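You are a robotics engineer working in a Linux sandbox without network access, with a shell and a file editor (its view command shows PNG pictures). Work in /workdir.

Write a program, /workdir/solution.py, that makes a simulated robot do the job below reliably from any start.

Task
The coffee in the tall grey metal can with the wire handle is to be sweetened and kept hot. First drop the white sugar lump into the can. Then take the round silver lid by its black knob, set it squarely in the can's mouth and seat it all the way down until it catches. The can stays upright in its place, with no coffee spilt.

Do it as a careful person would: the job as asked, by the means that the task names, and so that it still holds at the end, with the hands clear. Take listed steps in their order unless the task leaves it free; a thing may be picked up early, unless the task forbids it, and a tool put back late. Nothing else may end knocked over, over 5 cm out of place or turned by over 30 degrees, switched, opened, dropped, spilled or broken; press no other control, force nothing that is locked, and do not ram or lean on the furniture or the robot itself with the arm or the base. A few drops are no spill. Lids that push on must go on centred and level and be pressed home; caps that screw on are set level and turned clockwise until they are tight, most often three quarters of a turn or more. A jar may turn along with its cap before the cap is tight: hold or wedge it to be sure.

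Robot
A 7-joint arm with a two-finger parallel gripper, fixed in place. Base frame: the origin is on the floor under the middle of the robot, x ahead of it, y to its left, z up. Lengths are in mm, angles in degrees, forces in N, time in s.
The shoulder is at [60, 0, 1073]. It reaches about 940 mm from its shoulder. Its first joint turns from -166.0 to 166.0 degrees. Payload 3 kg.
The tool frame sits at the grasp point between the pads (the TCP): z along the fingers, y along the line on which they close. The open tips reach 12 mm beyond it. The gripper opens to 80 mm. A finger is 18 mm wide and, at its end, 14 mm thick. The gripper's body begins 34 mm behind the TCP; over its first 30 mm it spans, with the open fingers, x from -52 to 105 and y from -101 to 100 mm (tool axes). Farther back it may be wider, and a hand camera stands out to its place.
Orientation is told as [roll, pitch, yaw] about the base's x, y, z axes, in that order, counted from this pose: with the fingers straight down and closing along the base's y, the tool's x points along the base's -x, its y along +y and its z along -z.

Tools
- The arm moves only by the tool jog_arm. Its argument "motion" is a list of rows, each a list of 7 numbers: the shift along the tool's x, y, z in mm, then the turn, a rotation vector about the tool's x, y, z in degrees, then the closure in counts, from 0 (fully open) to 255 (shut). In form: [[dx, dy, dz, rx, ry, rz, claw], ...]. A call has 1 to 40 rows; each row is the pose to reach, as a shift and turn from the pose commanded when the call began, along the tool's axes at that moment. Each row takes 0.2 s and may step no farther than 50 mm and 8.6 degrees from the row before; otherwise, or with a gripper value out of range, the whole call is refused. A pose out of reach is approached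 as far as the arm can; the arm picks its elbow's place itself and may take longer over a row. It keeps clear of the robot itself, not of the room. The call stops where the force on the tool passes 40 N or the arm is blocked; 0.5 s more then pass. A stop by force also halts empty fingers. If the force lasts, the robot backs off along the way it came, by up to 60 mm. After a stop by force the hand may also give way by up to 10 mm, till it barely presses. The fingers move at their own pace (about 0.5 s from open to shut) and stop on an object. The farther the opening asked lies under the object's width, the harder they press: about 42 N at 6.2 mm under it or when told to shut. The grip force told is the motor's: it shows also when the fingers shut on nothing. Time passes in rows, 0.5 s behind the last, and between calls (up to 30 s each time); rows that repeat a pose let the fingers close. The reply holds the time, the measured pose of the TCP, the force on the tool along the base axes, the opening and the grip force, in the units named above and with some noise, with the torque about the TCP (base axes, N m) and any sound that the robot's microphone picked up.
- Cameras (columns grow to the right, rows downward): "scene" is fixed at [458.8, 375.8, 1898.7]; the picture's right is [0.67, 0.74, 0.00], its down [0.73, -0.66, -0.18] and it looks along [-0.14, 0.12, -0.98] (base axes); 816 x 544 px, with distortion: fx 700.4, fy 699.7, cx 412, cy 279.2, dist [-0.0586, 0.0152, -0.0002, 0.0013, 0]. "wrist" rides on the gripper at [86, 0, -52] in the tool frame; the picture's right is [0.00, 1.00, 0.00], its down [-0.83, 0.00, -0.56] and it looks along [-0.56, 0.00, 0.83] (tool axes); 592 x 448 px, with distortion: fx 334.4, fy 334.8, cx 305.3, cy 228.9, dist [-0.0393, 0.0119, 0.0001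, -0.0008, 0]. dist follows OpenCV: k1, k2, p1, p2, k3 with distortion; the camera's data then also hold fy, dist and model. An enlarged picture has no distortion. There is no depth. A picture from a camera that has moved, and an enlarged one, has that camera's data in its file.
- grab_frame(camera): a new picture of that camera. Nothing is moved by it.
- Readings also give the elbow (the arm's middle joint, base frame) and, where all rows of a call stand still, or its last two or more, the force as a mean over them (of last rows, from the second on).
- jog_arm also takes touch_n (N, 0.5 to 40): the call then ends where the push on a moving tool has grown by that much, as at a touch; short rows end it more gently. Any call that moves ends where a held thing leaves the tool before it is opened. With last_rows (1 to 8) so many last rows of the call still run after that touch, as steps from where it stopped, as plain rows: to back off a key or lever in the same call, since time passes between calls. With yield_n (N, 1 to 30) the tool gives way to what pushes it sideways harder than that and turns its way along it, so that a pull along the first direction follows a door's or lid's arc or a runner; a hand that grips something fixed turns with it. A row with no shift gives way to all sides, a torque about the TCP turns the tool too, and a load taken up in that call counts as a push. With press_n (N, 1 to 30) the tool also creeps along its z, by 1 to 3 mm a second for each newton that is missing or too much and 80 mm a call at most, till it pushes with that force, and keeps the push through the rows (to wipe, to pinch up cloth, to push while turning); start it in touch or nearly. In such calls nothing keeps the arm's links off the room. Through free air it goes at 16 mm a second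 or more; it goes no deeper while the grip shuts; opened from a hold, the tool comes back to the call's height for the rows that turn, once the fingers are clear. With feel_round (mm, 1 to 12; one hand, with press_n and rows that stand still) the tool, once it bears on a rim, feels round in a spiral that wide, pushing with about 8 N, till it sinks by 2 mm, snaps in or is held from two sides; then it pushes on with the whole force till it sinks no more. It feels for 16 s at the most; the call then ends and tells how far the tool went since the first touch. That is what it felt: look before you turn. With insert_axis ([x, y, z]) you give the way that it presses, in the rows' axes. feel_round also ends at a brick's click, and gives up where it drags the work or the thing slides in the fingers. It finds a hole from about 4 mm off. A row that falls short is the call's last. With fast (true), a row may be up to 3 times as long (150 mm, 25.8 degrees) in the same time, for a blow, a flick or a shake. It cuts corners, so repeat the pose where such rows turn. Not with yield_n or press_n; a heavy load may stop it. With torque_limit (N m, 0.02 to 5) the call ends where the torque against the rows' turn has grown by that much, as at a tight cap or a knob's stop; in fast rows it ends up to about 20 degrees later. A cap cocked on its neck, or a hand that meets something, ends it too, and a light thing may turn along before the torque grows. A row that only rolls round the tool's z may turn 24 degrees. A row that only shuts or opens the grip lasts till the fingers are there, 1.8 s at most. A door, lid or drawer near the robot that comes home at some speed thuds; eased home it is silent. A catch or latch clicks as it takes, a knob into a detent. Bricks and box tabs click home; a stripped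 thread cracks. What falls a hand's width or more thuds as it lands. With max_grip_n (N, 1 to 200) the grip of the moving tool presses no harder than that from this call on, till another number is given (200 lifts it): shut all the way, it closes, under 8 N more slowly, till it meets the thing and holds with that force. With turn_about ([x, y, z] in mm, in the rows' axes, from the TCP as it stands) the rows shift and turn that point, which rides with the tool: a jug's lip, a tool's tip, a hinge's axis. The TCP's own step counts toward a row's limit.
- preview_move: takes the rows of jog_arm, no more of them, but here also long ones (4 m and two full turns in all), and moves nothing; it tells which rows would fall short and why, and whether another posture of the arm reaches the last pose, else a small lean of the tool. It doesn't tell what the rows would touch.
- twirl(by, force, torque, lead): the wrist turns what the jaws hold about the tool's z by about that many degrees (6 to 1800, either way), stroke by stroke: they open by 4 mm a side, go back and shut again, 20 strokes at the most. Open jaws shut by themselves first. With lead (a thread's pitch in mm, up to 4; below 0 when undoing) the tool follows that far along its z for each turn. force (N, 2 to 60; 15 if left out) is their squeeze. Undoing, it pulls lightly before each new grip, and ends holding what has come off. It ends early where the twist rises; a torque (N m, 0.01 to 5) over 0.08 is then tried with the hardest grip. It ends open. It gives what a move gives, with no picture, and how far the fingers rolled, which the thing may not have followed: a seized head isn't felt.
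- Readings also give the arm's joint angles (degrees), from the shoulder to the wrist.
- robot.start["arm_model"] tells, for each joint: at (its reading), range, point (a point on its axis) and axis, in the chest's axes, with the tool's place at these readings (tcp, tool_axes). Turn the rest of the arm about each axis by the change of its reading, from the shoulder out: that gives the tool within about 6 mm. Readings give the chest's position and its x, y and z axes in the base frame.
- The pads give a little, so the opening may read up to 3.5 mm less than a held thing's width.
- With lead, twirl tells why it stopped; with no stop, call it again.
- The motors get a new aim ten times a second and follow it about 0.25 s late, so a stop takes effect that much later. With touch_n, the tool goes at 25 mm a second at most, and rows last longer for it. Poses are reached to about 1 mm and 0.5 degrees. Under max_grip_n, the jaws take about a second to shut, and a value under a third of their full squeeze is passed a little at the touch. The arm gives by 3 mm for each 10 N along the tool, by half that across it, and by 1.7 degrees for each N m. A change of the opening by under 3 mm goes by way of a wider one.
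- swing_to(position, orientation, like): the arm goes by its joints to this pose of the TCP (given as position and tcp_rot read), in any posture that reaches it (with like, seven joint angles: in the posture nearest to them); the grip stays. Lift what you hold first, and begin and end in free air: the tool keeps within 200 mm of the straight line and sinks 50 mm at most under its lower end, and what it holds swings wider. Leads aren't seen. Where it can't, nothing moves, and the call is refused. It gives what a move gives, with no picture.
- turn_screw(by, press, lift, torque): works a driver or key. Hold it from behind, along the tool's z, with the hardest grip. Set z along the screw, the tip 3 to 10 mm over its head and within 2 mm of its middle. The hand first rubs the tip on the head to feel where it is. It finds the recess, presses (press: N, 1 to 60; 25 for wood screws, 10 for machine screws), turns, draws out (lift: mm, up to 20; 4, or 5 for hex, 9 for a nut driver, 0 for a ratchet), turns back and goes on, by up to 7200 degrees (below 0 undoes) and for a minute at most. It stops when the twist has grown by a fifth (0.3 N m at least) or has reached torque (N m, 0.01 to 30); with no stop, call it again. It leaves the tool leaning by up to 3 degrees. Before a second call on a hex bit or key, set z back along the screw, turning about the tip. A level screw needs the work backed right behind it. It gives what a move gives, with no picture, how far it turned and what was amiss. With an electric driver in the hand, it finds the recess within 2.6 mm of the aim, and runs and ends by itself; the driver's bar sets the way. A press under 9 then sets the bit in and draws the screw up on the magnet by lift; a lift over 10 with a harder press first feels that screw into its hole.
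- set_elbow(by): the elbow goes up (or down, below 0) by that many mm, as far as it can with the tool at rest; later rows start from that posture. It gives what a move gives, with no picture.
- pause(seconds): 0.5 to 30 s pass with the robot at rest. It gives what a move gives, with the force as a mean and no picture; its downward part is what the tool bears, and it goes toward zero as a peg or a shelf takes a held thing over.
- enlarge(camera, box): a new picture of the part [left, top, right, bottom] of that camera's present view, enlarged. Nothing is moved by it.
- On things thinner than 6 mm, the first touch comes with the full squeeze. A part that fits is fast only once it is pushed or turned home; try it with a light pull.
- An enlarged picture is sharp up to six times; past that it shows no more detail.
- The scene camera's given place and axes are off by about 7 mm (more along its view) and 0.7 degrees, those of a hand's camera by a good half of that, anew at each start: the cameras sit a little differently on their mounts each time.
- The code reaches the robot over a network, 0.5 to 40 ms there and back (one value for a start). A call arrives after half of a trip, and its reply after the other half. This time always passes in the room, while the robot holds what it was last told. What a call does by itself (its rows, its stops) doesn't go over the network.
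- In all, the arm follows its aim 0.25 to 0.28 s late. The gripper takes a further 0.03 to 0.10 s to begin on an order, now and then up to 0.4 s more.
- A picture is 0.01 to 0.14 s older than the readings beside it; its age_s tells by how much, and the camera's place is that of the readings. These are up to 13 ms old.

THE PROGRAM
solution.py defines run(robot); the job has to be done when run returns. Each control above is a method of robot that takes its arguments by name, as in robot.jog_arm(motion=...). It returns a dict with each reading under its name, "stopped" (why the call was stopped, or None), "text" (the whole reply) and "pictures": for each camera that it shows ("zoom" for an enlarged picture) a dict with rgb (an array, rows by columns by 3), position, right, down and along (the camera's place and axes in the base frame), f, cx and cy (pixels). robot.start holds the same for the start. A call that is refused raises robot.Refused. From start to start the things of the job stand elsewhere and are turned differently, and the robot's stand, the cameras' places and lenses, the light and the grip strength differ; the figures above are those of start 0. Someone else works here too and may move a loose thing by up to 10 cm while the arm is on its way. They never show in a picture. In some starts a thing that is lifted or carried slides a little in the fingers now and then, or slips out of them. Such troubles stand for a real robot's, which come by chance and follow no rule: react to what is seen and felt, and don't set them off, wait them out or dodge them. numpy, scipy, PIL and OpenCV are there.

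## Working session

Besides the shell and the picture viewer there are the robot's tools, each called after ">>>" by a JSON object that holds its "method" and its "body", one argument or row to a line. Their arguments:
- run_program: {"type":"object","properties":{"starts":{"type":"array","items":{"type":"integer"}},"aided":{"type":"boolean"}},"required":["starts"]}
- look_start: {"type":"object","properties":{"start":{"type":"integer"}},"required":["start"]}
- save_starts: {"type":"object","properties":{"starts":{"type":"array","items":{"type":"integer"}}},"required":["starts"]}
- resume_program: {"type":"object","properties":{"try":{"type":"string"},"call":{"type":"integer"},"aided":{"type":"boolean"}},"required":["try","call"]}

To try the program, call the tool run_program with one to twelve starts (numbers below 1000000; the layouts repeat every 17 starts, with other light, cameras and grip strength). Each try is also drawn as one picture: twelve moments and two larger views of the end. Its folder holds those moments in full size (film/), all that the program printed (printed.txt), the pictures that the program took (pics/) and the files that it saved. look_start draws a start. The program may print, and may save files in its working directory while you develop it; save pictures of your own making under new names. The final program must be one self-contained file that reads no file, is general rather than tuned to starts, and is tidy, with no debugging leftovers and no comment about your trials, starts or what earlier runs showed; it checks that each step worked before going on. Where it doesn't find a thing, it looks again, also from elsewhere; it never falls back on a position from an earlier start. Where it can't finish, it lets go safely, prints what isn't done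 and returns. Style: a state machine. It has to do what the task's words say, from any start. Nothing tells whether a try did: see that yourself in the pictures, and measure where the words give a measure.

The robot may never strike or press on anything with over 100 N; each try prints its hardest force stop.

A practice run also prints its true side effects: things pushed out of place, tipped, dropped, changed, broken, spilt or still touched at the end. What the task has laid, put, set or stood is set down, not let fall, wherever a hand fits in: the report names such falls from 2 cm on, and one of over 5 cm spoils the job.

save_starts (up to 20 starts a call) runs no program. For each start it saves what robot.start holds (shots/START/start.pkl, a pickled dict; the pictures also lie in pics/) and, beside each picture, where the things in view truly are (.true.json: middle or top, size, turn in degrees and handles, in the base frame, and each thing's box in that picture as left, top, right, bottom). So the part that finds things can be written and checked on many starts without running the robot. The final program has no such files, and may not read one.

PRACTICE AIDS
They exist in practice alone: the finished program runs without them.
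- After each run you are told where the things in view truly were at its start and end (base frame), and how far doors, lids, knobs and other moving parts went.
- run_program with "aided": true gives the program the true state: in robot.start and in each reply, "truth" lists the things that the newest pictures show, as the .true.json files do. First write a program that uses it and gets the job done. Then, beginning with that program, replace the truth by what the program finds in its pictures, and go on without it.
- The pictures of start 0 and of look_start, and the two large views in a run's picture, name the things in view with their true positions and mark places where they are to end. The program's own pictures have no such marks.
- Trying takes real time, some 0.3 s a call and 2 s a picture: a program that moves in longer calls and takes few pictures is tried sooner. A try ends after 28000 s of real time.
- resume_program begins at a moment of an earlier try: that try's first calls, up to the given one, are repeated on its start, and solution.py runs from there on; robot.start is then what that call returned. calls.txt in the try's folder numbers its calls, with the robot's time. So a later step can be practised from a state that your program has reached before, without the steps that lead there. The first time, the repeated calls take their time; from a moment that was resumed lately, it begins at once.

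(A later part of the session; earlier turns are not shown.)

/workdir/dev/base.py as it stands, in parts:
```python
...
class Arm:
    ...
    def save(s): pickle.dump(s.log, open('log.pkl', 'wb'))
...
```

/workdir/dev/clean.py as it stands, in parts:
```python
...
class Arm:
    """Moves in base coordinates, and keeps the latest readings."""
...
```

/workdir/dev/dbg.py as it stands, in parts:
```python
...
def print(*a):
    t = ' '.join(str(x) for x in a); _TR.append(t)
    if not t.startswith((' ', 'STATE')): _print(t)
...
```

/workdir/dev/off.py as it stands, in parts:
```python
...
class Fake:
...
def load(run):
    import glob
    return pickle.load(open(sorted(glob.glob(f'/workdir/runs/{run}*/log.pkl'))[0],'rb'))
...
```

```bash
cd /workdir && cat dev/fault.py dev/dbg.py dev/off.py dev/ed.py dev/summ.py dev/mont.py; ls runs/020_start2; cat runs/020_start2/trace.txt | cut -c1-220 | head -120
```

```text
# ---- test harness: lets the held thing go once, somewhere on the carry
class _Slip(_Spy):
    def __init__(s, r):
        _Spy.__init__(s, r)
        s.rng = np.random.default_rng(int(r.start['pictures']['scene']['rgb'].sum()) + SEED)
        s.left = int(s.rng.integers(*ROWS)); s.fired = False
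    def jog_arm(s, **k):
        call = _Spy.__getattr__(s, 'jog_arm')
        st = [t for t in _TR if t.startswith('STATE')][-1]
        if s.fired or not st.startswith(FAULT): return call(**k)
        rows = k['motion']; moving = len(rows) - 2
        if ROWS[1] <= 0:
            if np.hypot(*rows[-1][:2]) < 120: return call(**k)
            s.left += moving
        elif s.left >= moving:
            s.left -= moving; return call(**k)
        s.fired = True
        n = s.left
        call(motion=rows[:n] + [r[:6] + [140] for r in rows[n:n + 2]])
        rep = dict(call(motion=[[0, 0, 0, 0, 0, 0, 255]] * 2))
        rep['heard'] = ' '.join(str(l[2].get('heard') or '') for l in _LOG[-2:])
        rep['stopped'] = 'the held thing left the tool'
        print('SLIP at', rep['position'], rep['heard'], [(t['centre'], t.get('tilt')) for t in rep.get('truth', []) if t['name'].endswith(FAULT[0].split()[-1])])
        return rep
def run(robot):
    try: Job(_Slip(robot)).run()
    finally:
        _pk.dump(_LOG, open('log.pkl', 'wb')); open('trace.txt', 'w').write('\n'.join(_TR) + '\n')
        _print(' '.join(t.split()[1] for t in _TR if t.startswith('STATE')))


# ---- development tracing
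import pickle as _pk, functools as _ft
np.set_printoptions(suppress=True, precision=1, linewidth=200)
_LOG = []
_TR = []
_print = print
def print(*a):
    t = ' '.join(str(x) for x in a); _TR.append(t)
    if not t.startswith((' ', 'STATE')): _print(t)
def _fmt(v):
    if isinstance(v, Fit): return f"Fit({v.centre} yaw {v.yaw:.1f} tilt {v.tilt:.1f} sup {v.support:.2f}{' mount '+str(np.round(v.mount,2).tolist()) if v.mount is not None else ''})"
    return getattr(v, '__name__', str(v))
def _wrap(owner, name):
    f = getattr(owner, name) if owner else globals()[name]
    @_ft.wraps(f)
    def g(*a, **k):
        r = f(*a, **k)
        if name != 'fit_shape' or k.get('calibrate') or (a[1] is RIM and a[3][2] == 0) or a[3] == [5, 5, 5, 5, 5, 0]: print('   ', name, '->', _fmt(r))
        return r
    if owner: setattr(owner, name, g)
    else: globals()[name] = g
for _n in ('spot_can', 'spot_lid', 'spot_lump', 'fit_shape'): _wrap(None, _n)
for _c in (Lump, Lid):
    for _n in ('refit',): _wrap(_c, _n)
for _n in ('see_held_lid', 'choose_grasp'): _wrap(Job, _n)
def _state(name):
    f = getattr(Job, name)
    @_ft.wraps(f)
    def g(self, *a):
        print('STATE', name, self.thing.name, 'worktop', None if self.worktop is None else round(self.worktop, 1), 'can', self.can)
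        return f(self, *a)
    setattr(Job, name, g)
for _n in STATE_NAMES: _state(_n)
class _Spy:
    def __init__(s, r): s._r = r; s.start = r.start; s.Refused = r.Refused; s.n = 0; _LOG.append(('start', {}, r.start))
    def __getattr__(s, name):
        def call(**k):
            rep = getattr(s._r, name)(**k); s.n += 1; _LOG.append((name, k, rep))
            o = {a: b for a, b in k.items() if a != 'motion'}
            if 'position' in rep:
                extra = [l for l in rep['text'].split('\n') if l.split(':')[0] not in ('time_s','position','tcp_rot','wrist_force','mean force','wrist_torque','gripper_width','finger_force','joint angles','elbow','chest position','chest axes') and not l.startswith('joints allow')]
                print(f"  #{s.n} {name} {len(k.get('motion', []))} {o or ''} t={rep['time_s']} p={rep['position']} r={rep['tcp_rot']} F={rep.get('mean force', rep['wrist_force'])} w={rep['gripper_width']} g={rep['finger_force']}", *extra)
            else: print(f"  #{s.n} {name} {o}", [(t['name'].split()[-1], *t['centre'], t.get('yaw'), t.get('tilt')) for t in rep.get('truth', []) if t['name'] in ('sugar lump', 'milk can', 'milk can lid')] or '')
            return rep
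        return call
def run(robot):
    try: Job(_Spy(robot)).run()
    finally:
        _pk.dump(_LOG, open('log.pkl', 'wb')); open('trace.txt', 'w').write('\n'.join(_TR) + '\n')
        _print(' '.join(t.split()[1] for t in _TR if t.startswith('STATE')))
import pickle,sys
exec(open('/workdir/dev/clean.py').read())
np.set_printoptions(suppress=True, precision=2, linewidth=200)
def fm(v):
    return None if v is None else f"Fit({v.centre} yaw {v.yaw:.1f} tilt {v.tilt:.1f} sup {v.support:.2f} {getattr(v.shape,'size','')})"
class Fake:
    def __init__(s,log): s.start=log[0][2]; s.log=log; s.n=0
    def grab_frame(s,camera): return s.log[s.n][2]
def load(run):
    import glob
    return pickle.load(open(sorted(glob.glob(f'/workdir/runs/{run}*/log.pkl'))[0],'rb'))
def view_at(log,n,mount):
    r=Fake(log); arm=Arm(r); arm.mount=np.array(mount,float)
    for k in range(1,n):
        if 'position' in log[k][2]: arm.read(log[k][2])
    r.n=n
    return arm.look(log[n][1]['camera']),arm
import glob,re,os
def mount_of(run):
    d=sorted(glob.glob(f'/workdir/runs/{run}*'))[0]
    t=open(d+'/trace.txt').read() if os.path.exists(d+'/trace.txt') else open(d+'/printed.txt').read()
    return eval(re.findall(r'mount (\[[^\]]*\])',t)[-1])
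def truth(rep,name):
    t=[t for t in rep.get('truth',[]) if t['name']==name]
    return t[0] if t else None
def sub(p,pairs):
    p='/workdir/dev/'+p
    s=open(p).read()
    for a,b in pairs:
        assert s.count(a)==1,(p,a,s.count(a))
        s=s.replace(a,b)
    open(p,'w').write(s)
def between(p,a,b,new):
    p='/workdir/dev/'+p
    s=open(p).read(); i=s.index(a); j=s.index(b,i)
    open(p,'w').write(s[:i]+new+s[j:])
import sys,glob,pickle,re,numpy as np
for d in sorted(glob.glob(f'/workdir/runs/{sys.argv[1]}*'),key=lambda s:(s.split('_start')[0],int(s.split('_start')[1]))):
    t=open(d+'/trace.txt').read(); log=pickle.load(open(d+'/log.pkl','rb'))
    g=lambda p:re.findall(p,t)
    cal=g(r'sup ([\d.]+) mount')
    ref=g(r'refit -> Fit.*sup ([\d.]+)'); held=g(r'see_held_lid -> Fit.*tilt ([\d.]+) sup ([\d.]+)')
    ch=[(round(float(a)),b) for a,b in g(r'choose_grasp -> \(([-\d.]+), (\d+)')]
    trk=g(r'fit_shape -> Fit\([^)]*sup ([\d.]+)\)')
    F=np.array([r.get('mean force',r['wrist_force']) for n,k,r in log[1:] if 'position' in r])
    heard=[(i,r['heard']) for i,(n,k,r) in enumerate(log) if r.get('heard')]
    stops=[i for i,(n,k,r) in enumerate(log) if r.get('stopped')]
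    last=[[x for x in r.get('truth',[]) if x['name']=='sugar lump'] for n,k,r in log]; last=[x[0]['centre'] for x in last if x]
    print(d.split('/')[-1],'cal',*cal,'refit',min(ref or '-'),'held',*[f'{a}/{b}' for a,b in held],'trk',*trk,ch,'Fxy %.1f Fz %.0f'%(np.hypot(F[:,0],F[:,1]).max(),F[:,2].max()),heard,stops,'lump z',last[-1][2] if last else '')
import sys
from PIL import Image, ImageDraw
def mont(files,out,cols=3,scale=1.0):
    ims=[Image.open(f).convert('RGB') for f in files]
    ims=[i.resize((int(i.width*scale),int(i.height*scale)),Image.LANCZOS) for i in ims]
    w=max(i.width for i in ims);h=max(i.height for i in ims)
    W=Image.new('RGB',(w*min(cols,len(ims)),h*((len(ims)+cols-1)//cols)))
    for k,i in enumerate(ims):
        ImageDraw.Draw(i).text((3,3),'/'.join(files[k].split('/')[-3:]),fill=(255,255,0))
        W.paste(i,((k%cols)*w,(k//cols)*h))
    W.save(out)
if __name__=='__main__':
    mont(sys.argv[3:],'/workdir/pics/t.png',int(sys.argv[1]),float(sys.argv[2]))
calls.txt
film
film.png
log.pkl
pics
printed.txt
solution.py
trace.txt
STATE survey sugar lump worktop None can None
    spot_lid -> Fit([285.9 677.2 871.3] yaw 0.0 tilt 0.0 sup 1.00)
    spot_can -> Fit([ 454.1  510.5 1074.9] yaw 0.0 tilt 0.0 sup 0.98)
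    spot_lump -> Fit([178.  667.7 852.2] yaw -32.5 tilt 0.0 sup 1.00)
STATE measure_can sugar lump worktop 845.3 can [ 454.1  510.5 1074.9]
  #1 jog_arm 12  t=6.2 p=[441.4, 490.5, 1159.3] r=[0.0, -0.1, 52.4] F=[0.32, 0.81, 0.17] w=79.6 g=0.1
  #2 grab_frame {'camera': 'wrist'} [('lump', 175.0, 669.0, 857.0, 148.0, 0), ('can', 452.0, 512.0, 997.0, -135.0, 0), ('lid', 283.0, 679.0, 866.0, -135.0, 0)]
    spot_can -> Fit([ 447.1  504.1 1090.3] yaw 0.0 tilt 0.0 sup 0.89)
  #3 jog_arm 6  t=8.5 p=[425.7, 477.1, 1158.1] r=[0.0, -27.8, 52.4] F=[0.26, -0.2, 0.02] w=79.6 g=0.1
  #4 grab_frame {'camera': 'wrist'} [('lump', 175.0, 669.0, 857.0, 148.0, 0), ('can', 452.0, 512.0, 997.0, -135.0, 0), ('lid', 283.0, 679.0, 866.0, -135.0, 0)]
  #5 jog_arm 10  t=11.1 p=[447.1, 503.1, 1157.2] r=[0.0, 0.1, -2.5] F=[-0.2, -0.15, 0.25] w=79.6 g=0.0
  #6 grab_frame {'camera': 'wrist'} [('lump', 175.0, 669.0, 857.0, 148.0, 0), ('can', 452.0, 512.0, 997.0, -135.0, 0), ('lid', 283.0, 679.0, 866.0, -135.0, 0)]
  #7 jog_arm 16  t=14.8 p=[447.1, 503.7, 1159.0] r=[0.1, 0.0, 107.4] F=[-0.14, -0.07, 0.2] w=79.6 g=0.0
  #8 grab_frame {'camera': 'wrist'} [('lump', 175.0, 669.0, 857.0, 148.0, 0), ('can', 452.0, 512.0, 997.0, -135.0, 0), ('lid', 283.0, 679.0, 866.0, -135.0, 0)]
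    fit_shape -> Fit([ 451.7  512.3 1082. ] yaw 0.0 tilt 0.0 sup 0.73 mount [-0.18, 3.39, 12.56, 0.1, 0.47, -0.09])
STATE look_down sugar lump worktop 852.3 can [ 451.7  512.3 1082. ]
  #9 jog_arm 10  t=17.5 p=[169.6, 620.5, 1153.2] r=[0.0, -0.3, 80.1] F=[-0.38, 0.13, 0.05] w=79.6 g=0.0
  #10 grab_frame {'camera': 'wrist'} [('lump', 175.0, 669.0, 857.0, 148.0, 0), ('can', 452.0, 512.0, 997.0, -135.0, 0), ('lid', 283.0, 679.0, 866.0, -135.0, 0)]
    spot_lid -> Fit([282.1 679.1 876.3] yaw -0.0 tilt 0.4 sup 1.00)
    spot_lump -> Fit([174.7 669.5 856.1] yaw -32.2 tilt 0.0 sup 0.97)
    choose_grasp -> (57.76471751072999, 0)
STATE reach sugar lump worktop 850.3 can [ 451.7  512.3 1082. ]
  #11 jog_arm 12  t=20.9 p=[174.8, 667.3, 914.1] r=[0.1, 0.0, 57.7] F=[0.0, 0.29, -0.37] w=33.8 g=0.1
  #12 grab_frame {'camera': 'wrist'} [('lump', 175.0, 669.0, 857.0, 148.0, 0), ('can', 452.0, 512.0, 997.0, -135.0, 0), ('lid', 283.0, 679.0, 866.0, -135.0, 0)]
    refit -> Fit([175.8 670.4 855.5] yaw -32.4 tilt 0.0 sup 1.00)
  #13 jog_arm 17 {'touch_n': 3.0} t=24.9 p=[176.2, 670.9, 864.3] r=[0.1, 0.0, 57.7] F=[0.24, -0.13, -0.21] w=33.8 g=0.1
  #14 grab_frame {'camera': 'wrist'} [('lump', 175.0, 669.0, 857.0, 148.0, 0), ('can', 452.0, 512.0, 997.0, -135.0, 0), ('lid', 283.0, 679.0, 866.0, -135.0, 0)]
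    refit -> Fit([176.1 670.8 856.4] yaw -32.1 tilt 0.0 sup 1.00)
STATE grasp sugar lump worktop 850.3 can [ 451.7  512.3 1082. ]
  #15 jog_arm 2 {'max_grip_n': 15.0} t=26.8 p=[176.3, 671.0, 864.5] r=[0.1, 0.0, 57.7] F=[0.0, 0.03, -0.1] w=17.7 g=13.7
STATE carry sugar lump worktop 850.3 can [ 451.7  512.3 1082. ]
  #16 jog_arm 11  t=29.6 p=[178.0, 674.1, 1158.6] r=[0.1, 0.0, 57.7] F=[-0.06, -0.37, 0.59] w=17.7 g=13.8
  #17 jog_arm 9  t=32.0 p=[452.6, 513.5, 1155.3] r=[0.0, 0.0, 52.5] F=[0.3, -0.1, 0.6] w=36.5 g=0.1
  #18 jog_arm 2  t=34.4 p=[452.5, 513.6, 1155.3] r=[-0.1, 0.0, 52.5] F=[0.04, -0.09, -0.09] w=0.0 g=27.6
SLIP at [452.5, 513.6, 1155.3]   [([477.0, 504.0, 951.0], 100)]
STATE lost sugar lump worktop 850.3 can [ 451.7  512.3 1082. ]
  #19 jog_arm 2  t=35.5 p=[452.5, 513.6, 1155.3] r=[-0.1, 0.0, 52.5] F=[-0.17, -0.24, 0.09] w=34.2 g=0.1
The sugar lump slipped out of the fingers.
STATE look_down sugar lump worktop 850.3 can [ 451.7  512.3 1082. ]
  #20 jog_arm 6  t=37.2 p=[445.5, 469.2, 1157.8] r=[-0.1, -0.1, 82.7] F=[0.03, -0.09, -0.5] w=79.8 g=0.1
  #21 grab_frame {'camera': 'wrist'} [('lump', 477.0, 504.0, 951.0, 70.0, 100), ('can', 452.0, 512.0, 997.0, -135.0, 0), ('lid', 283.0, 679.0, 866.0, -135.0, 0)]
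    spot_lid -> Fit([281.6 677.4 876.8] yaw 0.0 tilt 0.0 sup 1.00)
    spot_lump -> None
    spot_lump -> None
    spot_lump -> None
STATE search sugar lump worktop 850.8 can [ 451.7  512.3 1082. ]
  #22 grab_frame {'camera': 'scene'} [('lump', 477.0, 504.0, 951.0, 70.0, 100), ('can', 452.0, 512.0, 997.0, -135.0, 0), ('lid', 283.0, 679.0, 866.0, -135.0, 0)]
    spot_lump -> None
    spot_lump -> None
    spot_lump -> None
  #23 jog_arm 9  t=50.5 p=[211.6, 365.0, 1220.8] r=[0.1, -0.1, 67.6] F=[-0.66, -0.44, 0.12] w=79.8 g=0.0
  #24 grab_frame {'camera': 'scene'} [('lump', 477.0, 504.0, 951.0, 70.0, 100), ('can', 452.0, 512.0, 997.0, -135.0, 0)]
    spot_lump -> None
    spot_lump -> None
    spot_lump -> None
  #25 grab_frame {'camera': 'wrist'} [('lump', 477.0, 504.0, 951.0, 70.0, 100), ('can', 452.0, 512.0, 997.0, -135.0, 0)]
    spot_lump -> None
    spot_lump -> None
    spot_lump -> None
  #26 jog_arm 8  t=65.6 p=[7.4, 393.5, 1222.6] r=[0.1, -0.3, 97.6] F=[-0.65, 0.01, 0.09] w=79.8 g=0.1
  #27 grab_frame {'camera': 'scene'} [('lump', 477.0, 504.0, 951.0, 70.0, 100), ('can', 452.0, 512.0, 997.0, -135.0, 0)]
    spot_lump -> None
    spot_lump -> None
    spot_lump -> None
  #28 grab_frame {'camera': 'wrist'} [('lump', 477.0, 504.0, 951.0, 70.0, 100), ('can', 452.0, 512.0, 997.0, -135.0, 0)]
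    spot_lump -> None
    spot_lump -> None
    spot_lump -> None
  #29 jog_arm 13  t=75.6 p=[397.7, 216.8, 1216.8] r=[0.1, -0.2, 32.7] F=[0.42, -0.38, 0.12] w=79.8 g=0.0
  #30 grab_frame {'camera': 'scene'} [('lump', 477.0, 504.0, 951.0, 70.0, 100), ('can', 452.0, 512.0, 997.0, -135.0, 0)]
    spot_lump -> None
    spot_lump -> None
    spot_lump -> None
  #31 grab_frame {'camera': 'wrist'} [('lump', 477.0, 504.0, 951.0, 70.0, 100), ('can', 452.0, 512.0, 997.0, -135.0, 0)]
    spot_lump -> None
    spot_lump -> None
    spot_lump -> Fit([769.7 481.  918.6] yaw 45.9 tilt 0.0 sup 0.80)
STATE look_down sugar lump worktop 850.8 can [ 451.7  512.3 1082. ]
  #32 jog_arm 11  t=90.8 p=[650.3, 423.6, 1156.6] r=[0.3, 0.2, 4.2] F=[0.1, 0.06, 0.49] w=79.8 g=0.0
  #33 grab_frame {'camera': 'wrist'} [('lump', 477.0, 504.0, 951.0, 70.0, 100), ('can', 452.0, 512.0, 997.0, -135.0, 0)]
    spot_lid -> None
    spot_lid -> None
    spot_lump -> None
    spot_lump -> None
    spot_lump -> None
STATE search sugar lump worktop 850.8 can [ 451.7  512.3 1082. ]
  #34 grab_frame {'camera': 'scene'} [('lump', 477.0, 504.0, 951.0, 70.0, 100), ('can', 452.0, 512.0, 997.0, -135.0, 0)]
    spot_lump -> Fit([113.  -72.8 857.9] yaw 84.6 tilt 0.0 sup 0.81)
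STATE look_down sugar lump worktop 850.8 can [ 451.7  512.3 1082. ]
  #35 jog_arm 22  t=102.9 p=[104.5, -43.3, 1158.1] r=[0.1, 0.2, 1.6] F=[0.1, -0.3, 0.2] w=79.8 g=0.1 out of reach, approached as far as the arm can: row 19 (row 19: the arm would meet the robot's body; short by 11.0 mm a
  #36 grab_frame {'camera': 'wrist'} [('lump', 477.0, 504.0, 951.0, 70.0, 100), ('can', 452.0, 512.0, 997.0, -135.0, 0)]
    spot_lid -> None
    spot_lid -> None
    spot_lump -> None
    spot_lump -> None
    spot_lump -> None
STATE search sugar lump worktop 850.8 can [ 451.7  512.3 1082. ]
  #37 grab_frame {'camera': 'scene'} [('lump', 477.0, 504.0, 951.0, 70.0, 100), ('can', 452.0, 512.0, 997.0, -135.0, 0)]
    spot_lump -> None
    spot_lump -> None
    spot_lump -> None
  #38 jog_arm 13  t=110.3 p=[105.4, -40.9, 1158.8] r=[0.0, 0.2, 1.5] F=[0.3, 0.7, -0.3] w=79.8 g=0.0 out of reach, approached as far as the arm can: row 1 (row 1: the arm would meet the robot's body; short by 37.0 mm and
  #39 grab_frame {'camera': 'scene'} [('lump', 477.0, 504.0, 951.0, 70.0, 100), ('can', 452.0, 512.0, 997.0, -135.0, 0)]
    spot_lump -> None
    spot_lump -> None
    spot_lump -> None
  #40 grab_frame {'camera': 'wrist'} [('lump', 477.0, 504.0, 951.0, 70.0, 100), ('can', 452.0, 512.0, 997.0, -135.0, 0)]
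    spot_lump -> None
    spot_lump -> None
    spot_lump -> None
  #41 jog_arm 15  t=123.1 p=[105.4, -40.9, 1158.8] r=[0.0, 0.2, 1.5] F=[0.6, -0.8, -0.6] w=79.8 g=0.0 out of reach, approached as far as the arm can: row 1 (row 1: joint 2 at its end (1 is at the shoulder); short by 35.0
  #42 grab_frame {'camera': 'scene'} [('lump', 477.0, 504.0, 951.0, 70.0, 100), ('can', 452.0, 512.0, 997.0, -135.0, 0)]
    spot_lump -> None
    spot_lump -> None
    spot_lump -> None
  #43 grab_frame {'camera': 'wrist'} [('lump', 477.0, 504.0, 951.0, 70.0, 100), ('can', 452.0, 512.0, 997.0, -135.0, 0)]
    spot_lump -> None
    spot_lump -> None
    spot_lump -> None
  #44 jog_arm 12  t=137.5 p=[396.9, 215.1, 1216.7] r=[0.1, -0.2, 33.0] F=[0.23, 0.6, 0.46] w=79.8 g=0.1
```

```bash
cd /workdir && for s in 4 9; do echo == $s; sed -n '/STATE carry/,$p' runs/020_start$s/trace.txt | grep -v -e '-> None' | cut -c1-230 | head -70; done
```

```text
== 4
STATE carry sugar lump worktop 852.1 can [ 522.4  441.8 1082.9]
  #19 jog_arm 11  t=33.9 p=[449.0, 615.2, 1158.1] r=[-0.3, 0.1, 16.1] F=[-0.09, -0.24, 0.71] w=17.6 g=12.8
  #20 jog_arm 5  t=35.5 p=[522.3, 443.0, 1158.8] r=[-0.1, 0.3, 43.8] F=[0.6, -1.0, -0.6] w=36.4 g=0.0
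  #21 jog_arm 2  t=38.2 p=[521.5, 443.3, 1159.1] r=[-0.3, 0.3, 43.6] F=[0.08, -0.08, 0.08] w=0.0 g=32.1
SLIP at [521.5, 443.3, 1159.1]   [([489.0, 575.0, 857.0], 0)]
STATE lost sugar lump worktop 852.1 can [ 522.4  441.8 1082.9]
  #22 jog_arm 2  t=39.4 p=[521.5, 443.3, 1159.1] r=[-0.3, 0.3, 43.6] F=[-0.14, 0.06, 0.18] w=33.8 g=0.0
The sugar lump slipped out of the fingers.
STATE look_down sugar lump worktop 852.1 can [ 522.4  441.8 1082.9]
  #23 jog_arm 6  t=41.1 p=[510.2, 400.7, 1157.8] r=[0.0, -0.1, 73.9] F=[0.12, -0.18, -0.12] w=80.1 g=0.0
  #24 grab_frame {'camera': 'wrist'} [('lump', 489.0, 575.0, 857.0, -81.0, 0), ('can', 523.0, 441.0, 997.0, -135.0, 0), ('lid', 353.0, 608.0, 866.0, -135.0, 0)]
    spot_lid -> Fit([355.3 607.1 877.7] yaw 0.0 tilt 0.0 sup 1.00)
STATE search sugar lump worktop 851.7 can [ 522.4  441.8 1082.9]
  #25 grab_frame {'camera': 'scene'} [('lump', 489.0, 575.0, 857.0, -81.0, 0), ('can', 523.0, 441.0, 997.0, -135.0, 0), ('lid', 353.0, 608.0, 866.0, -135.0, 0)]
    spot_lump -> Fit([499.  569.7 858.3] yaw 10.4 tilt 0.0 sup 0.97)
STATE look_down sugar lump worktop 851.7 can [ 522.4  441.8 1082.9]
  #26 jog_arm 9  t=49.7 p=[458.0, 552.2, 1157.5] r=[0.3, -0.1, 22.5] F=[-0.42, 0.17, 0.66] w=80.1 g=0.0
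  #27 grab_frame {'camera': 'wrist'} [('lump', 489.0, 575.0, 857.0, -81.0, 0), ('can', 523.0, 441.0, 997.0, -135.0, 0), ('lid', 353.0, 608.0, 866.0, -135.0, 0)]
    spot_lid -> Fit([352.1 608.7 879.7] yaw 0.0 tilt 1.1 sup 1.00)
    spot_lump -> Fit([487.4 574.9 859.8] yaw 9.4 tilt 0.0 sup 1.00)
    choose_grasp -> (-0.6288538966797841, 25)
STATE reach sugar lump worktop 853.7 can [ 522.4  441.8 1082.9]
  #28 jog_arm 14  t=53.4 p=[461.4, 576.3, 916.3] r=[0.0, -25.0, -0.3] F=[0.17, 0.11, -0.33] w=34.9 g=0.1
  #29 grab_frame {'camera': 'wrist'} [('lump', 489.0, 575.0, 857.0, -81.0, 0), ('can', 523.0, 441.0, 997.0, -135.0, 0), ('lid', 353.0, 608.0, 866.0, -135.0, 0)]
    refit -> Fit([491.5 575.2 856.1] yaw 9.0 tilt 0.0 sup 0.94)
  #30 jog_arm 18 {'touch_n': 3.0} t=56.4 p=[480.1, 576.4, 882.2] r=[0.0, -25.0, -0.5] F=[0.7, 0.2, -0.1] w=33.9 g=0.0 stopped in row 11: the force on the tool changed by as much as was asked; the commanded pose now lies on the row
STATE look_down sugar lump worktop 853.7 can [ 522.4  441.8 1082.9]
  #31 jog_arm 10  t=58.9 p=[447.3, 614.6, 1158.1] r=[0.3, -25.0, -1.5] F=[0.29, -0.27, 0.74] w=33.9 g=0.0
  #32 jog_arm 16  t=62.7 p=[500.9, 531.3, 1157.3] r=[0.0, 0.1, 108.2] F=[-0.31, -0.35, -0.08] w=79.8 g=0.0
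  #33 grab_frame {'camera': 'wrist'} [('lump', 489.0, 575.0, 857.0, -81.0, 0), ('can', 523.0, 441.0, 997.0, -135.0, 0), ('lid', 353.0, 608.0, 866.0, -135.0, 0)]
    spot_lid -> Fit([355.  608.4 876.5] yaw 0.0 tilt 0.4 sup 1.00)
    spot_lump -> Fit([490.1 575.2 857. ] yaw 8.4 tilt 0.0 sup 0.92)
    choose_grasp -> (18.4075753682025, 0)
STATE reach sugar lump worktop 850.5 can [ 522.4  441.8 1082.9]
  #34 jog_arm 21  t=69.2 p=[482.0, 585.7, 996.0] r=[-0.1, 0.1, 17.9] F=[-0.4, 0.1, -0.2] w=33.8 g=0.0 stops so far: 1, the hardest at 40 N stopped in row 19: the force on the tool passed its limit at 40 N (the readings are from af
STATE look_down sugar lump worktop 850.5 can [ 522.4  441.8 1082.9]
  #35 jog_arm 7  t=71.1 p=[463.3, 604.7, 1158.1] r=[0.1, -0.1, 18.4] F=[-0.93, -0.08, 0.26] w=33.8 g=0.1 stops so far: 1, the hardest at 40 N
  #36 jog_arm 5  t=72.7 p=[445.5, 575.3, 1158.1] r=[0.1, 0.0, -1.6] F=[-0.33, -0.13, -0.25] w=79.8 g=0.0 stops so far: 1, the hardest at 40 N
  #37 grab_frame {'camera': 'wrist'} [('lump', 489.0, 575.0, 857.0, -81.0, 0), ('can', 525.0, 437.0, 997.0, -135.0, 0), ('lid', 353.0, 608.0, 866.0, -135.0, 0)]
    spot_lump -> Fit([487.5 575.6 857.9] yaw 8.5 tilt 0.0 sup 1.00)
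    choose_grasp -> (108.47957249872492, 0)
STATE reach sugar lump worktop 850.5 can [ 522.4  441.8 1082.9]
  #38 jog_arm 23  t=78.7 p=[486.0, 575.7, 917.2] r=[0.1, 0.2, 108.6] F=[-0.28, 1.51, -0.85] w=33.5 g=0.1 stops so far: 1, the hardest at 40 N
  #39 grab_frame {'camera': 'wrist'} [('lump', 489.0, 575.0, 857.0, -81.0, 0), ('can', 531.0, 414.0, 997.0, -131.0, 0), ('lid', 353.0, 608.0, 866.0, -135.0, 0)]
    refit -> Fit([488.5 577.3 855.7] yaw 8.0 tilt 0.0 sup 0.89)
  #40 jog_arm 18 {'touch_n': 3.0} t=80.3 p=[487.2, 575.9, 905.8] r=[0.1, 0.1, 108.6] F=[0.1, 0.6, 0.3] w=33.5 g=0.1 stops so far: 1, the hardest at 40 N stopped in row 4: the force on the tool changed by as much as was asked; the 
STATE look_down sugar lump worktop 850.5 can [ 522.4  441.8 1082.9]
  #41 jog_arm 10  t=82.9 p=[462.7, 604.3, 1157.9] r=[-0.1, -0.4, 107.8] F=[-0.19, -0.61, 0.66] w=33.5 g=0.0 stops so far: 1, the hardest at 40 N
  #42 jog_arm 9  t=85.2 p=[460.4, 538.7, 1158.1] r=[0.1, -0.4, 53.3] F=[-0.1, -0.16, 0.08] w=79.4 g=0.0 stops so far: 1, the hardest at 40 N
  #43 grab_frame {'camera': 'wrist'} [('lump', 489.0, 575.0, 857.0, -81.0, 0), ('can', 531.0, 414.0, 997.0, -131.0, 0), ('lid', 353.0, 608.0, 866.0, -135.0, 0)]
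    spot_lid -> Fit([353.4 608.  878. ] yaw -0.0 tilt 0.6 sup 1.00)
    spot_lump -> Fit([488.5 575.7 858.3] yaw 8.3 tilt 0.0 sup 0.94)
    choose_grasp -> (-1.7063688313207965, 25)
STATE reach sugar lump worktop 852.0 can [ 522.4  441.8 1082.9]
  #44 jog_arm 17  t=91.1 p=[463.0, 577.2, 913.2] r=[0.2, -25.1, -2.1] F=[-0.01, 0.25, -0.45] w=33.5 g=0.1 stops so far: 1, the hardest at 40 N
  #45 grab_frame {'camera': 'wrist'} [('lump', 489.0, 575.0, 857.0, -81.0, 0), ('can', 531.0, 414.0, 997.0, -131.0, 0), ('lid', 353.0, 608.0, 866.0, -135.0, 0)]
    refit -> Fit([491.6 575.4 856.7] yaw 9.2 tilt 0.0 sup 1.00)
  #46 jog_arm 17 {'touch_n': 3.0} t=93.7 p=[479.6, 575.5, 882.3] r=[0.1, -25.0, -1.6] F=[-0.4, 0.5, 0.8] w=33.5 g=0.0 stops so far: 1, the hardest at 40 N stopped in row 10: the force on the tool changed by as much as was asked; t
STATE look_down sugar lump worktop 852.0 can [ 522.4  441.8 1082.9]
  #47 jog_arm 10  t=96.2 p=[446.7, 615.9, 1158.7] r=[0.1, -25.0, -0.6] F=[-0.05, -0.13, 0.2] w=33.5 g=0.1 stops so far: 1, the hardest at 40 N
  #48 jog_arm 13  t=99.4 p=[482.6, 530.7, 1156.2] r=[0.0, -0.3, 83.8] F=[-0.26, -0.35, 0.28] w=79.6 g=0.0 stops so far: 1, the hardest at 40 N
  #49 grab_frame {'camera': 'wrist'} [('lump', 489.0, 575.0, 857.0, -81.0, 0), ('can', 531.0, 414.0, 997.0, -131.0, 0), ('lid', 353.0, 608.0, 866.0, -135.0, 0)]
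    spot_lid -> Fit([354.2 608.1 877. ] yaw 0.0 tilt 0.3 sup 1.00)
    spot_lump -> Fit([489.7 574.6 857.9] yaw 8.3 tilt 0.0 sup 0.92)
    choose_grasp -> (8.311184464807162, 0)
STATE reach sugar lump worktop 851.0 can [ 522.4  441.8 1082.9]
  #50 jog_arm 19  t=105.7 p=[489.1, 574.7, 915.8] r=[0.1, 0.1, 8.6] F=[0.01, 0.25, -0.35] w=33.7 g=0.1 stops so far: 1, the hardest at 40 N
  #51 grab_frame {'camera': 'wrist'} [('lump', 489.0, 575.0, 857.0, -81.0, 0), ('can', 531.0, 414.0, 997.0, -131.0, 0), ('lid', 353.0, 608.0, 866.0, -135.0, 0)]
    refit -> Fit([490.3 576.  856.5] yaw 9.0 tilt 0.0 sup 1.00)
  #52 jog_arm 18 {'touch_n': 3.0} t=108.2 p=[489.8, 576.3, 880.3] r=[0.1, 0.1, 9.1] F=[-0.3, -0.2, 0.7] w=33.6 g=0.3 stops so far: 1, the hardest at 40 N stopped in row 10: the force on the tool changed by as much as was asked; th
== 9
STATE carry sugar lump worktop 852.0 can [ 682.3   -7.6 1082.5]
  #16 jog_arm 11  t=30.1 p=[545.0, 248.5, 1160.2] r=[0.0, 0.1, 53.9] F=[-0.26, -0.09, 0.71] w=17.5 g=14.0
  #17 jog_arm 9  t=32.4 p=[680.7, -11.2, 1158.6] r=[0.1, 0.0, -0.4] F=[0.4, -0.7, 0.9] w=35.9 g=0.0
  #18 jog_arm 2  t=34.5 p=[680.6, -10.7, 1158.7] r=[0.0, 0.0, -0.7] F=[0.01, -0.09, -0.07] w=0.1 g=0.0
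SLIP at [680.6, -10.7, 1158.7]   [([720.0, -30.0, 952.0], 100)]
STATE lost sugar lump worktop 852.0 can [ 682.3   -7.6 1082.5]
  #19 jog_arm 2  t=35.7 p=[680.6, -10.7, 1158.7] r=[0.0, 0.0, -0.7] F=[0.07, -0.01, 0.13] w=33.9 g=0.1
The sugar lump slipped out of the fingers.
STATE look_down sugar lump worktop 852.0 can [ 682.3   -7.6 1082.5]
  #20 jog_arm 6  t=37.4 p=[640.7, -31.0, 1156.7] r=[0.0, -0.1, 29.1] F=[-0.04, -0.11, 0.26] w=79.7 g=0.1
  #21 grab_frame {'camera': 'wrist'} [('lump', 720.0, -30.0, 952.0, 82.0, 100), ('can', 682.0, -8.0, 997.0, -180.0, 0), ('lid', 680.0, 230.0, 866.0, -180.0, 0)]
    spot_lid -> Fit([680.3 228.1 877.5] yaw 0.0 tilt 0.0 sup 1.00)
STATE search sugar lump worktop 851.5 can [ 682.3   -7.6 1082.5]
  #22 grab_frame {'camera': 'scene'} [('can', 682.0, -8.0, 997.0, -180.0, 0), ('lid', 680.0, 230.0, 866.0, -180.0, 0)]
    spot_lump -> Fit([539.1  58.1 890.6] yaw 107.3 tilt 0.0 sup 0.91)
STATE look_down sugar lump worktop 851.5 can [ 682.3   -7.6 1082.5]
  #23 jog_arm 9  t=50.7 p=[499.8, 79.8, 1154.1] r=[-0.3, 0.0, -23.1] F=[-0.39, 0.19, -0.38] w=79.7 g=0.0
  #24 grab_frame {'camera': 'wrist'} [('can', 682.0, -8.0, 997.0, -180.0, 0), ('lid', 680.0, 230.0, 866.0, -180.0, 0)]
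    spot_lid -> Fit([678.5 229.1 878.3] yaw -0.0 tilt 0.3 sup 1.00)
STATE search sugar lump worktop 852.3 can [ 682.3   -7.6 1082.5]
  #25 grab_frame {'camera': 'scene'} [('can', 682.0, -8.0, 997.0, -180.0, 0), ('lid', 680.0, 230.0, 866.0, -180.0, 0)]
    spot_lump -> Fit([ 665.  -124.4  859.2] yaw 89.9 tilt 0.0 sup 0.82)
STATE look_down sugar lump worktop 852.3 can [ 682.3   -7.6 1082.5]
  #26 jog_arm 11  t=58.5 p=[633.2, -152.0, 1157.2] r=[-0.1, -0.1, 43.5] F=[0.38, -0.08, 0.03] w=79.7 g=0.1
  #27 grab_frame {'camera': 'wrist'} [('can', 682.0, -8.0, 997.0, -180.0, 0)]
    spot_lid -> Fit([683.6 248.7 860.7] yaw 0.0 tilt 0.0 sup 0.68)
STATE search sugar lump worktop 834.7 can [ 682.3   -7.6 1082.5]
  #28 grab_frame {'camera': 'scene'} [('can', 682.0, -8.0, 997.0, -180.0, 0)]
    spot_lump -> Fit([ 664.9 -124.9  857.1] yaw 89.8 tilt 0.0 sup 0.82)
STATE look_down sugar lump worktop 834.7 can [ 682.3   -7.6 1082.5]
  #29 jog_arm 16  t=71.6 p=[649.7, -80.9, 1156.6] r=[-0.1, 0.0, -66.7] F=[-0.37, 0.45, 0.07] w=79.7 g=0.1
  #30 grab_frame {'camera': 'wrist'} [('lump', 720.0, -30.0, 952.0, 82.0, 100), ('can', 682.0, -8.0, 997.0, -180.0, 0), ('lid', 680.0, 230.0, 866.0, -180.0, 0)]
    spot_lump -> Fit([662.7 -17.7 840.9] yaw 1.7 tilt 0.0 sup 0.80)
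    choose_grasp -> (1.7224856948948775, 25)
STATE reach sugar lump worktop 834.7 can [ 682.3   -7.6 1082.5]
  #31 jog_arm 20  t=78.0 p=[633.4, -17.6, 907.5] r=[0.2, -25.3, 1.7] F=[-11.89, -1.01, 25.01] w=33.3 g=0.1 stops so far: 1, the hardest at 40 N stopped in row 20: the force on the tool passed its limit at 40 N (the readings are fr
STATE look_down sugar lump worktop 834.7 can [ 682.3   -7.6 1082.5]
  #32 jog_arm 10  t=80.5 p=[495.1, -49.5, 1158.6] r=[-0.4, -25.1, 1.9] F=[-0.58, 0.04, 0.18] w=33.3 g=0.1 stops so far: 1, the hardest at 40 N
  #33 jog_arm 6  t=82.3 p=[614.6, -13.0, 1159.6] r=[-0.2, -0.3, -1.7] F=[0.59, 0.02, 0.11] w=79.8 g=0.0 stops so far: 1, the hardest at 40 N
  #34 grab_frame {'camera': 'wrist'} [('can', 722.0, -2.0, 997.0, 171.0, 0), ('lid', 680.0, 230.0, 866.0, -180.0, 0)]
    spot_lid -> Fit([679.6 228.5 878.5] yaw 0.0 tilt 0.0 sup 1.00)
STATE search sugar lump worktop 852.5 can [ 682.3   -7.6 1082.5]
  #35 grab_frame {'camera': 'scene'} [('can', 722.0, -2.0, 997.0, 171.0, 0), ('lid', 680.0, 230.0, 866.0, -180.0, 0)]
  #36 jog_arm 8  t=97.5 p=[444.8, 101.0, 1218.2] r=[-0.2, 0.1, 14.1] F=[-0.86, 0.2, 0.12] w=79.8 g=0.0 stops so far: 1, the hardest at 40 N
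  #37 grab_frame {'camera': 'scene'} [('can', 722.0, -2.0, 997.0, 171.0, 0)]
  #38 grab_frame {'camera': 'wrist'} [('can', 722.0, -2.0, 997.0, 171.0, 0)]
  #39 jog_arm 8  t=112.7 p=[341.0, 281.4, 1217.3] r=[-0.3, -0.1, 44.1] F=[-0.2, 0.64, -0.03] w=79.8 g=0.1 stops so far: 1, the hardest at 40 N
  #40 grab_frame {'camera': 'scene'} [('can', 722.0, -2.0, 997.0, 171.0, 0)]
  #41 grab_frame {'camera': 'wrist'} [('can', 722.0, -2.0, 997.0, 171.0, 0)]
    spot_lump -> Fit([597.7 785.5 925.9] yaw 55.3 tilt 0.0 sup 0.81)
STATE look_down sugar lump worktop 852.5 can [ 682.3   -7.6 1082.5]
  #42 jog_arm 11  t=128.1 p=[484.9, 592.3, 1155.8] r=[-0.1, 0.4, 85.5] F=[0.26, 0.1, 0.78] w=79.8 g=0.0 stops so far: 1, the hardest at 40 N
  #43 grab_frame {'camera': 'wrist'} [('can', 722.0, -2.0, 997.0, 171.0, 0)]
STATE search sugar lump worktop 852.5 can [ 682.3   -7.6 1082.5]
  #44 grab_frame {'camera': 'scene'} [('can', 722.0, -2.0, 997.0, 171.0, 0)]
  #45 jog_arm 15  t=139.7 p=[446.4, 99.4, 1216.0] r=[-0.4, -0.1, 14.2] F=[-0.44, -1.11, -0.16] w=79.8 g=0.0 stops so far: 1, the hardest at 40 N
  #46 grab_frame {'camera': 'scene'} [('can', 722.0, -2.0, 997.0, 171.0, 0), ('lid', 680.0, 230.0, 866.0, -180.0, 0)]
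  #47 grab_frame {'camera': 'wrist'} [('can', 722.0, -2.0, 997.0, 171.0, 0), ('lid', 680.0, 230.0, 866.0, -180.0, 0)]
  #48 jog_arm 8  t=154.1 p=[345.7, 281.6, 1215.9] r=[-0.6, 0.1, 44.3] F=[-0.33, 0.43, 0.13] w=79.8 g=0.1 stops so far: 1, the hardest at 40 N
  #49 grab_frame {'camera': 'scene'} [('can', 722.0, -2.0, 997.0, 171.0, 0)]
  #50 grab_frame {'camera': 'wrist'} [('can', 722.0, -2.0, 997.0, 171.0, 0)]
  #51 jog_arm 13  t=170.4 p=[433.0, -140.7, 1216.7] r=[-0.2, -0.1, -20.9] F=[0.57, -0.6, -0.11] w=79.8 g=0.0 stops so far: 1, the hardest at 40 N
  #52 grab_frame {'camera': 'scene'} [('can', 722.0, -2.0, 997.0, 171.0, 0)]
  #53 grab_frame {'camera': 'wrist'} [('can', 722.0, -2.0, 997.0, 171.0, 0)]
    spot_lump -> Fit([ 881.5 -253.8  918.9] yaw 3.1 tilt 0.0 sup 0.82)
STATE look_down sugar lump worktop 852.5 can [ 682.3   -7.6 1082.5]
  #54 jog_arm 11  t=184.9 p=[753.5, -196.4, 1158.4] r=[-0.1, -0.1, -47.2] F=[0.51, 0.26, 0.07] w=79.8 g=0.1 stops so far: 1, the hardest at 40 N
  #55 grab_frame {'camera': 'wrist'} [('can', 722.0, -2.0, 997.0, 171.0, 0)]
STATE search sugar lump worktop 852.5 can [ 682.3   -7.6 1082.5]
  #56 grab_frame {'camera': 'scene'} [('can', 722.0, -2.0, 997.0, 171.0, 0)]
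```

View /workdir/runs/020_start4/film.png

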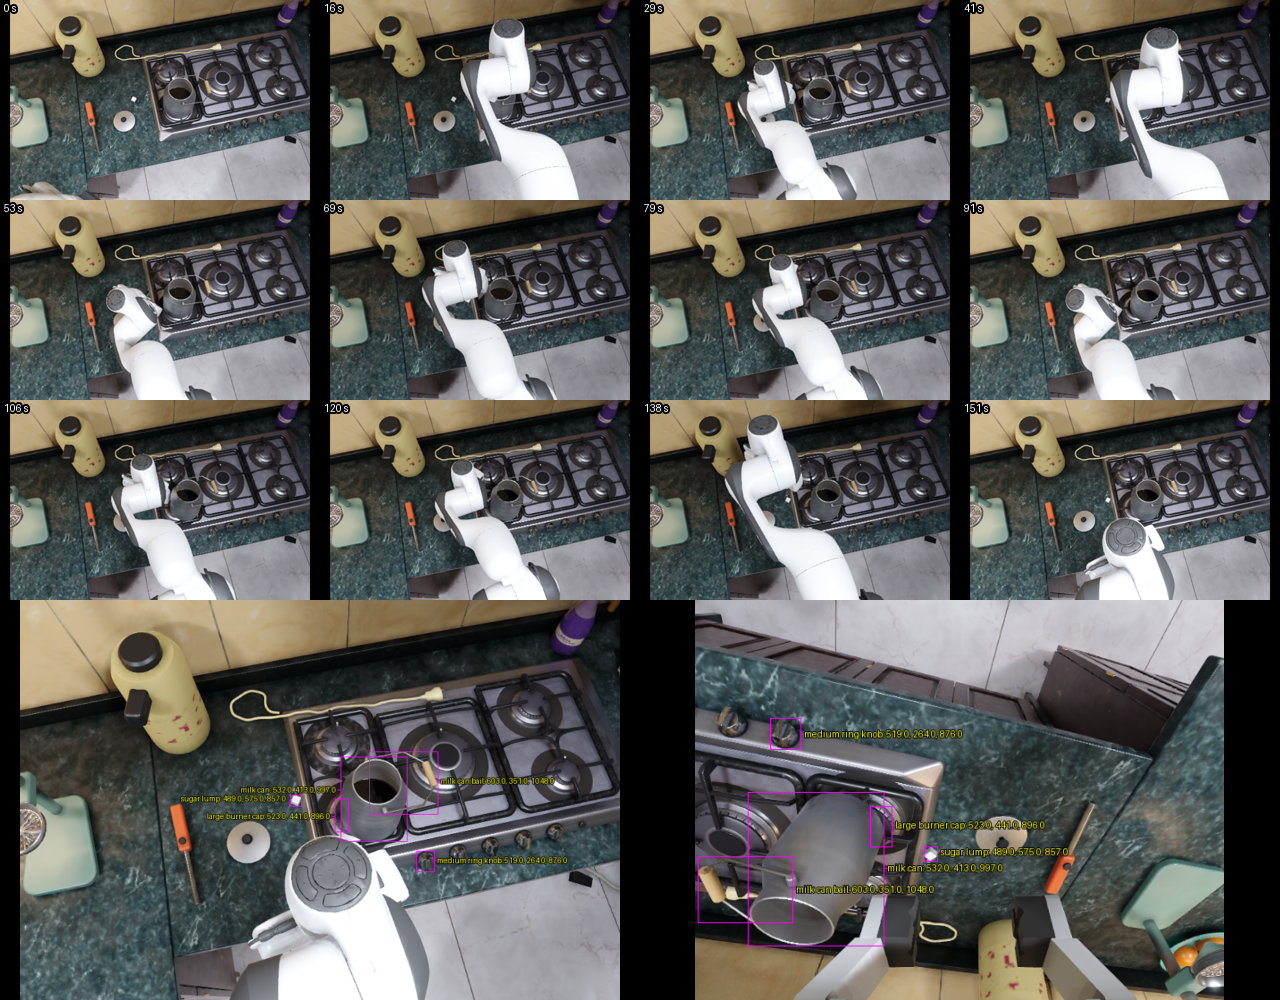

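```bash
cd /workdir && ls runs/020_start9/pics | head -20; python3 dev/moved.py 2>&1 | tail -5; cat dev/moved.py; python3 - <<'E'
import sys; sys.path.insert(0,'dev')
from off import *
from PIL import Image
ims=[]
for run,n in (('020_start9',21),('020_start9',30),('020_start2',21),('020_start4',27)):
    log=load(run); ims.append(np.asarray(list(log[n][2]['pictures'].values())[0]['rgb']))
Image.fromarray(np.vstack([np.hstack(ims[:2]),np.hstack(ims[2:])]).astype(np.uint8)).save('pics/t.png')
E
```

```text
000_scene.json
000_scene.png
000_wrist.json
000_wrist.png
003_wrist.json
003_wrist.png
005_wrist.json
005_wrist.png
007_wrist.json
007_wrist.png
010_wrist.json
010_wrist.png
012_wrist.json
012_wrist.png
015_wrist.json
015_wrist.png
017_wrist.json
017_wrist.png
026_wrist.json
026_wrist.png
import sys,glob,re,numpy as np
for d in sorted(sum((glob.glob(f'/workdir/runs/{a}*') for a in sys.argv[1:]),[])):
    t=open(d+'/trace.txt').read()
    P=lambda n:np.array([[float(x) for x in m.split()] for m in re.findall(n+r' -> Fit\(\[([^\]]*)\]',t)])
    o=[]
    for n in ('spot_lid','spot_lump'):
        p=P(n); o.append(np.round(np.hypot(*np.diff(p[:,:2],axis=0).T)).astype(int).tolist())
    if max(o[0][1:]+o[1][1:]+[0])>8 or max(o[0][:1]+o[1][:1]+[0])>32: print(d,o)
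```

View /workdir/pics/t.png

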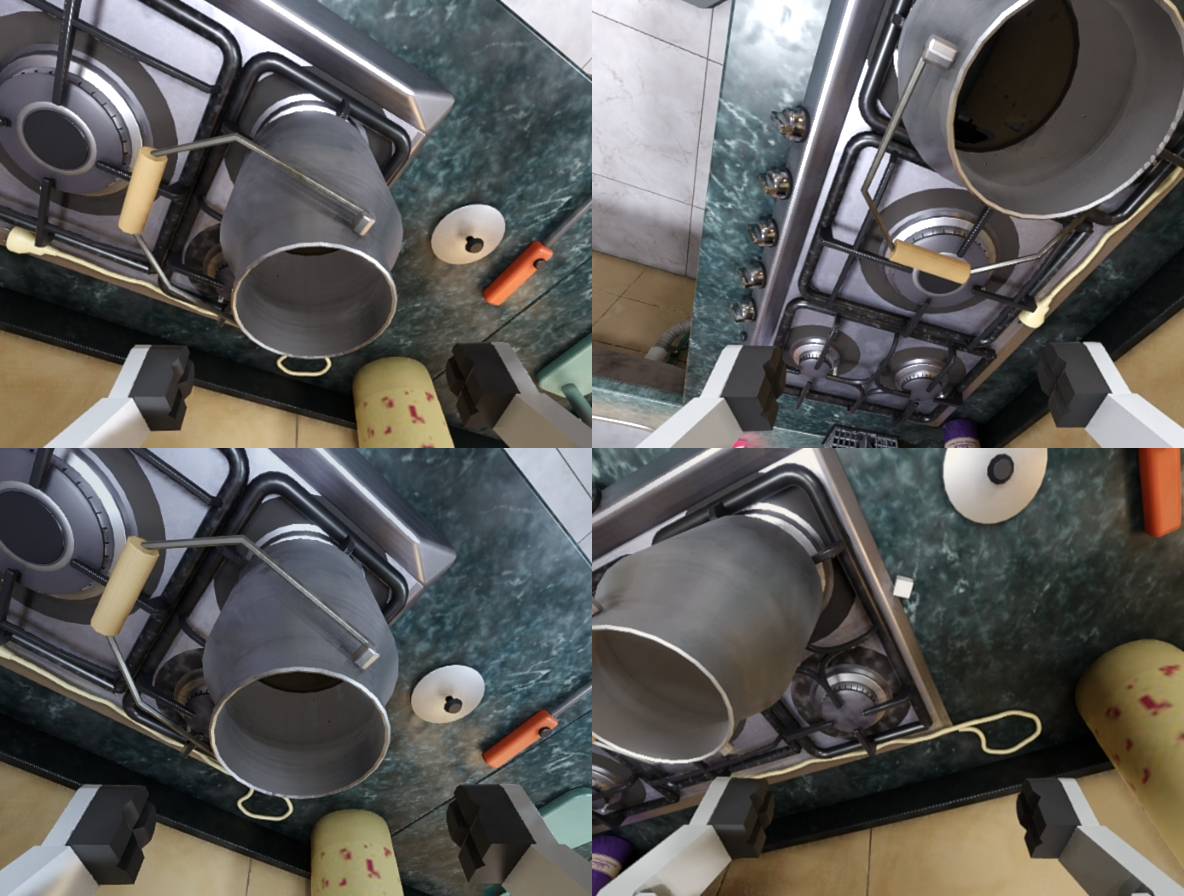

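```bash
cd /workdir && grep -h "SLIP" runs/018*/trace.txt runs/019*/trace.txt runs/020*/trace.txt | cut -c1-160; python3 - <<'E'
import sys; sys.path.insert(0,'dev')
from off import *
log=load('020_start4')
m=log[0][2]['arm_model']; print({k:(np.round(v,1).tolist() if not isinstance(v,str) else v) for k,v in m.items()})
a=Arm(Fake(log)); print(a.shoulder,a.span,a.wrist_behind,a.wrist_aside)
E
ls runs/020_start4/film
```

```text
SLIP at [417.6, 538.2, 1156.3] thud  [([368.0, 549.0, 857.0], 0)]
SLIP at [421.6, 510.8, 1157.8] thud  [([283.0, 580.0, 859.0], 90)]
SLIP at [177.1, 674.5, 1053.2] thud  [([179.0, 671.0, 857.0], 0)]
SLIP at [347.7, 552.8, 1156.5] thud  [([286.0, 564.0, 857.0], 0)]
SLIP at [418.4, 508.2, 1159.3] thud  [([353.0, 527.0, 859.0], 90)]
SLIP at [430.8, 623.0, 1156.4] thud  [([383.0, 710.0, 857.0], 0)]
SLIP at [188.5, 609.2, 952.1]   [([186.0, 608.0, 857.0], 0)]
SLIP at [319.1, 573.1, 1157.6] thud  [([320.0, 568.0, 866.0], 0)]
SLIP at [522.0, 441.2, 1115.2]   [([523.0, 442.0, 1100.0], 0)]
SLIP at [448.3, 435.8, 1119.4]   [([450.0, 437.0, 1098.0], 0)]
SLIP at [444.2, 589.5, 1162.8] thud  [([391.0, 640.0, 866.0], 0)]
SLIP at [279.8, 679.1, 1080.9] thud  [([279.0, 680.0, 866.0], 0)]
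SLIP at [317.6, 644.6, 998.0]   [([318.0, 646.0, 866.0], 0)]
SLIP at [680.1, 231.2, 960.2]   [([679.0, 230.0, 866.0], 0)]
SLIP at [524.0, 512.2, 1156.4] thud thud [([-55.0, 486.0, 7.0], 0)]
SLIP at [453.3, 512.2, 1157.2] thud  [([252.0, 526.0, 857.0], 180)]
SLIP at [487.8, 405.1, 1157.6]   [([484.0, 364.0, 951.0], 100)]
SLIP at [423.5, 461.9, 1157.5] thud  [([397.0, 476.0, 877.0], 90)]
SLIP at [522.7, 510.7, 1159.5]   [([537.0, 506.0, 951.0], 100)]
SLIP at [452.5, 513.6, 1155.3]   [([477.0, 504.0, 951.0], 100)]
SLIP at [521.5, 443.3, 1159.1]   [([489.0, 575.0, 857.0], 0)]
SLIP at [680.6, -10.7, 1158.7]   [([720.0, -30.0, 952.0], 100)]
00_0s.png
01_16s.png
02_29s.png
03_41s.png
04_53s.png
05_69s.png
06_79s.png
07_91s.png
08_106s.png
09_120s.png
10_138s.png
11_151s.pngTraceback (most recent call last):
  File "<stdin>", line 4, in <module>
    return _wrapfunc(a, 'round', decimals=decimals, out=out)
    return _wrapit(obj, method, *args, **kwds)
    result = getattr(arr, method)(*args, **kwds)
numpy._core._exceptions._UFuncOutputCastingError: Cannot cast ufunc 'multiply' output from dtype('float64') to dtype('bool') with casting rule 'same_kind'
```

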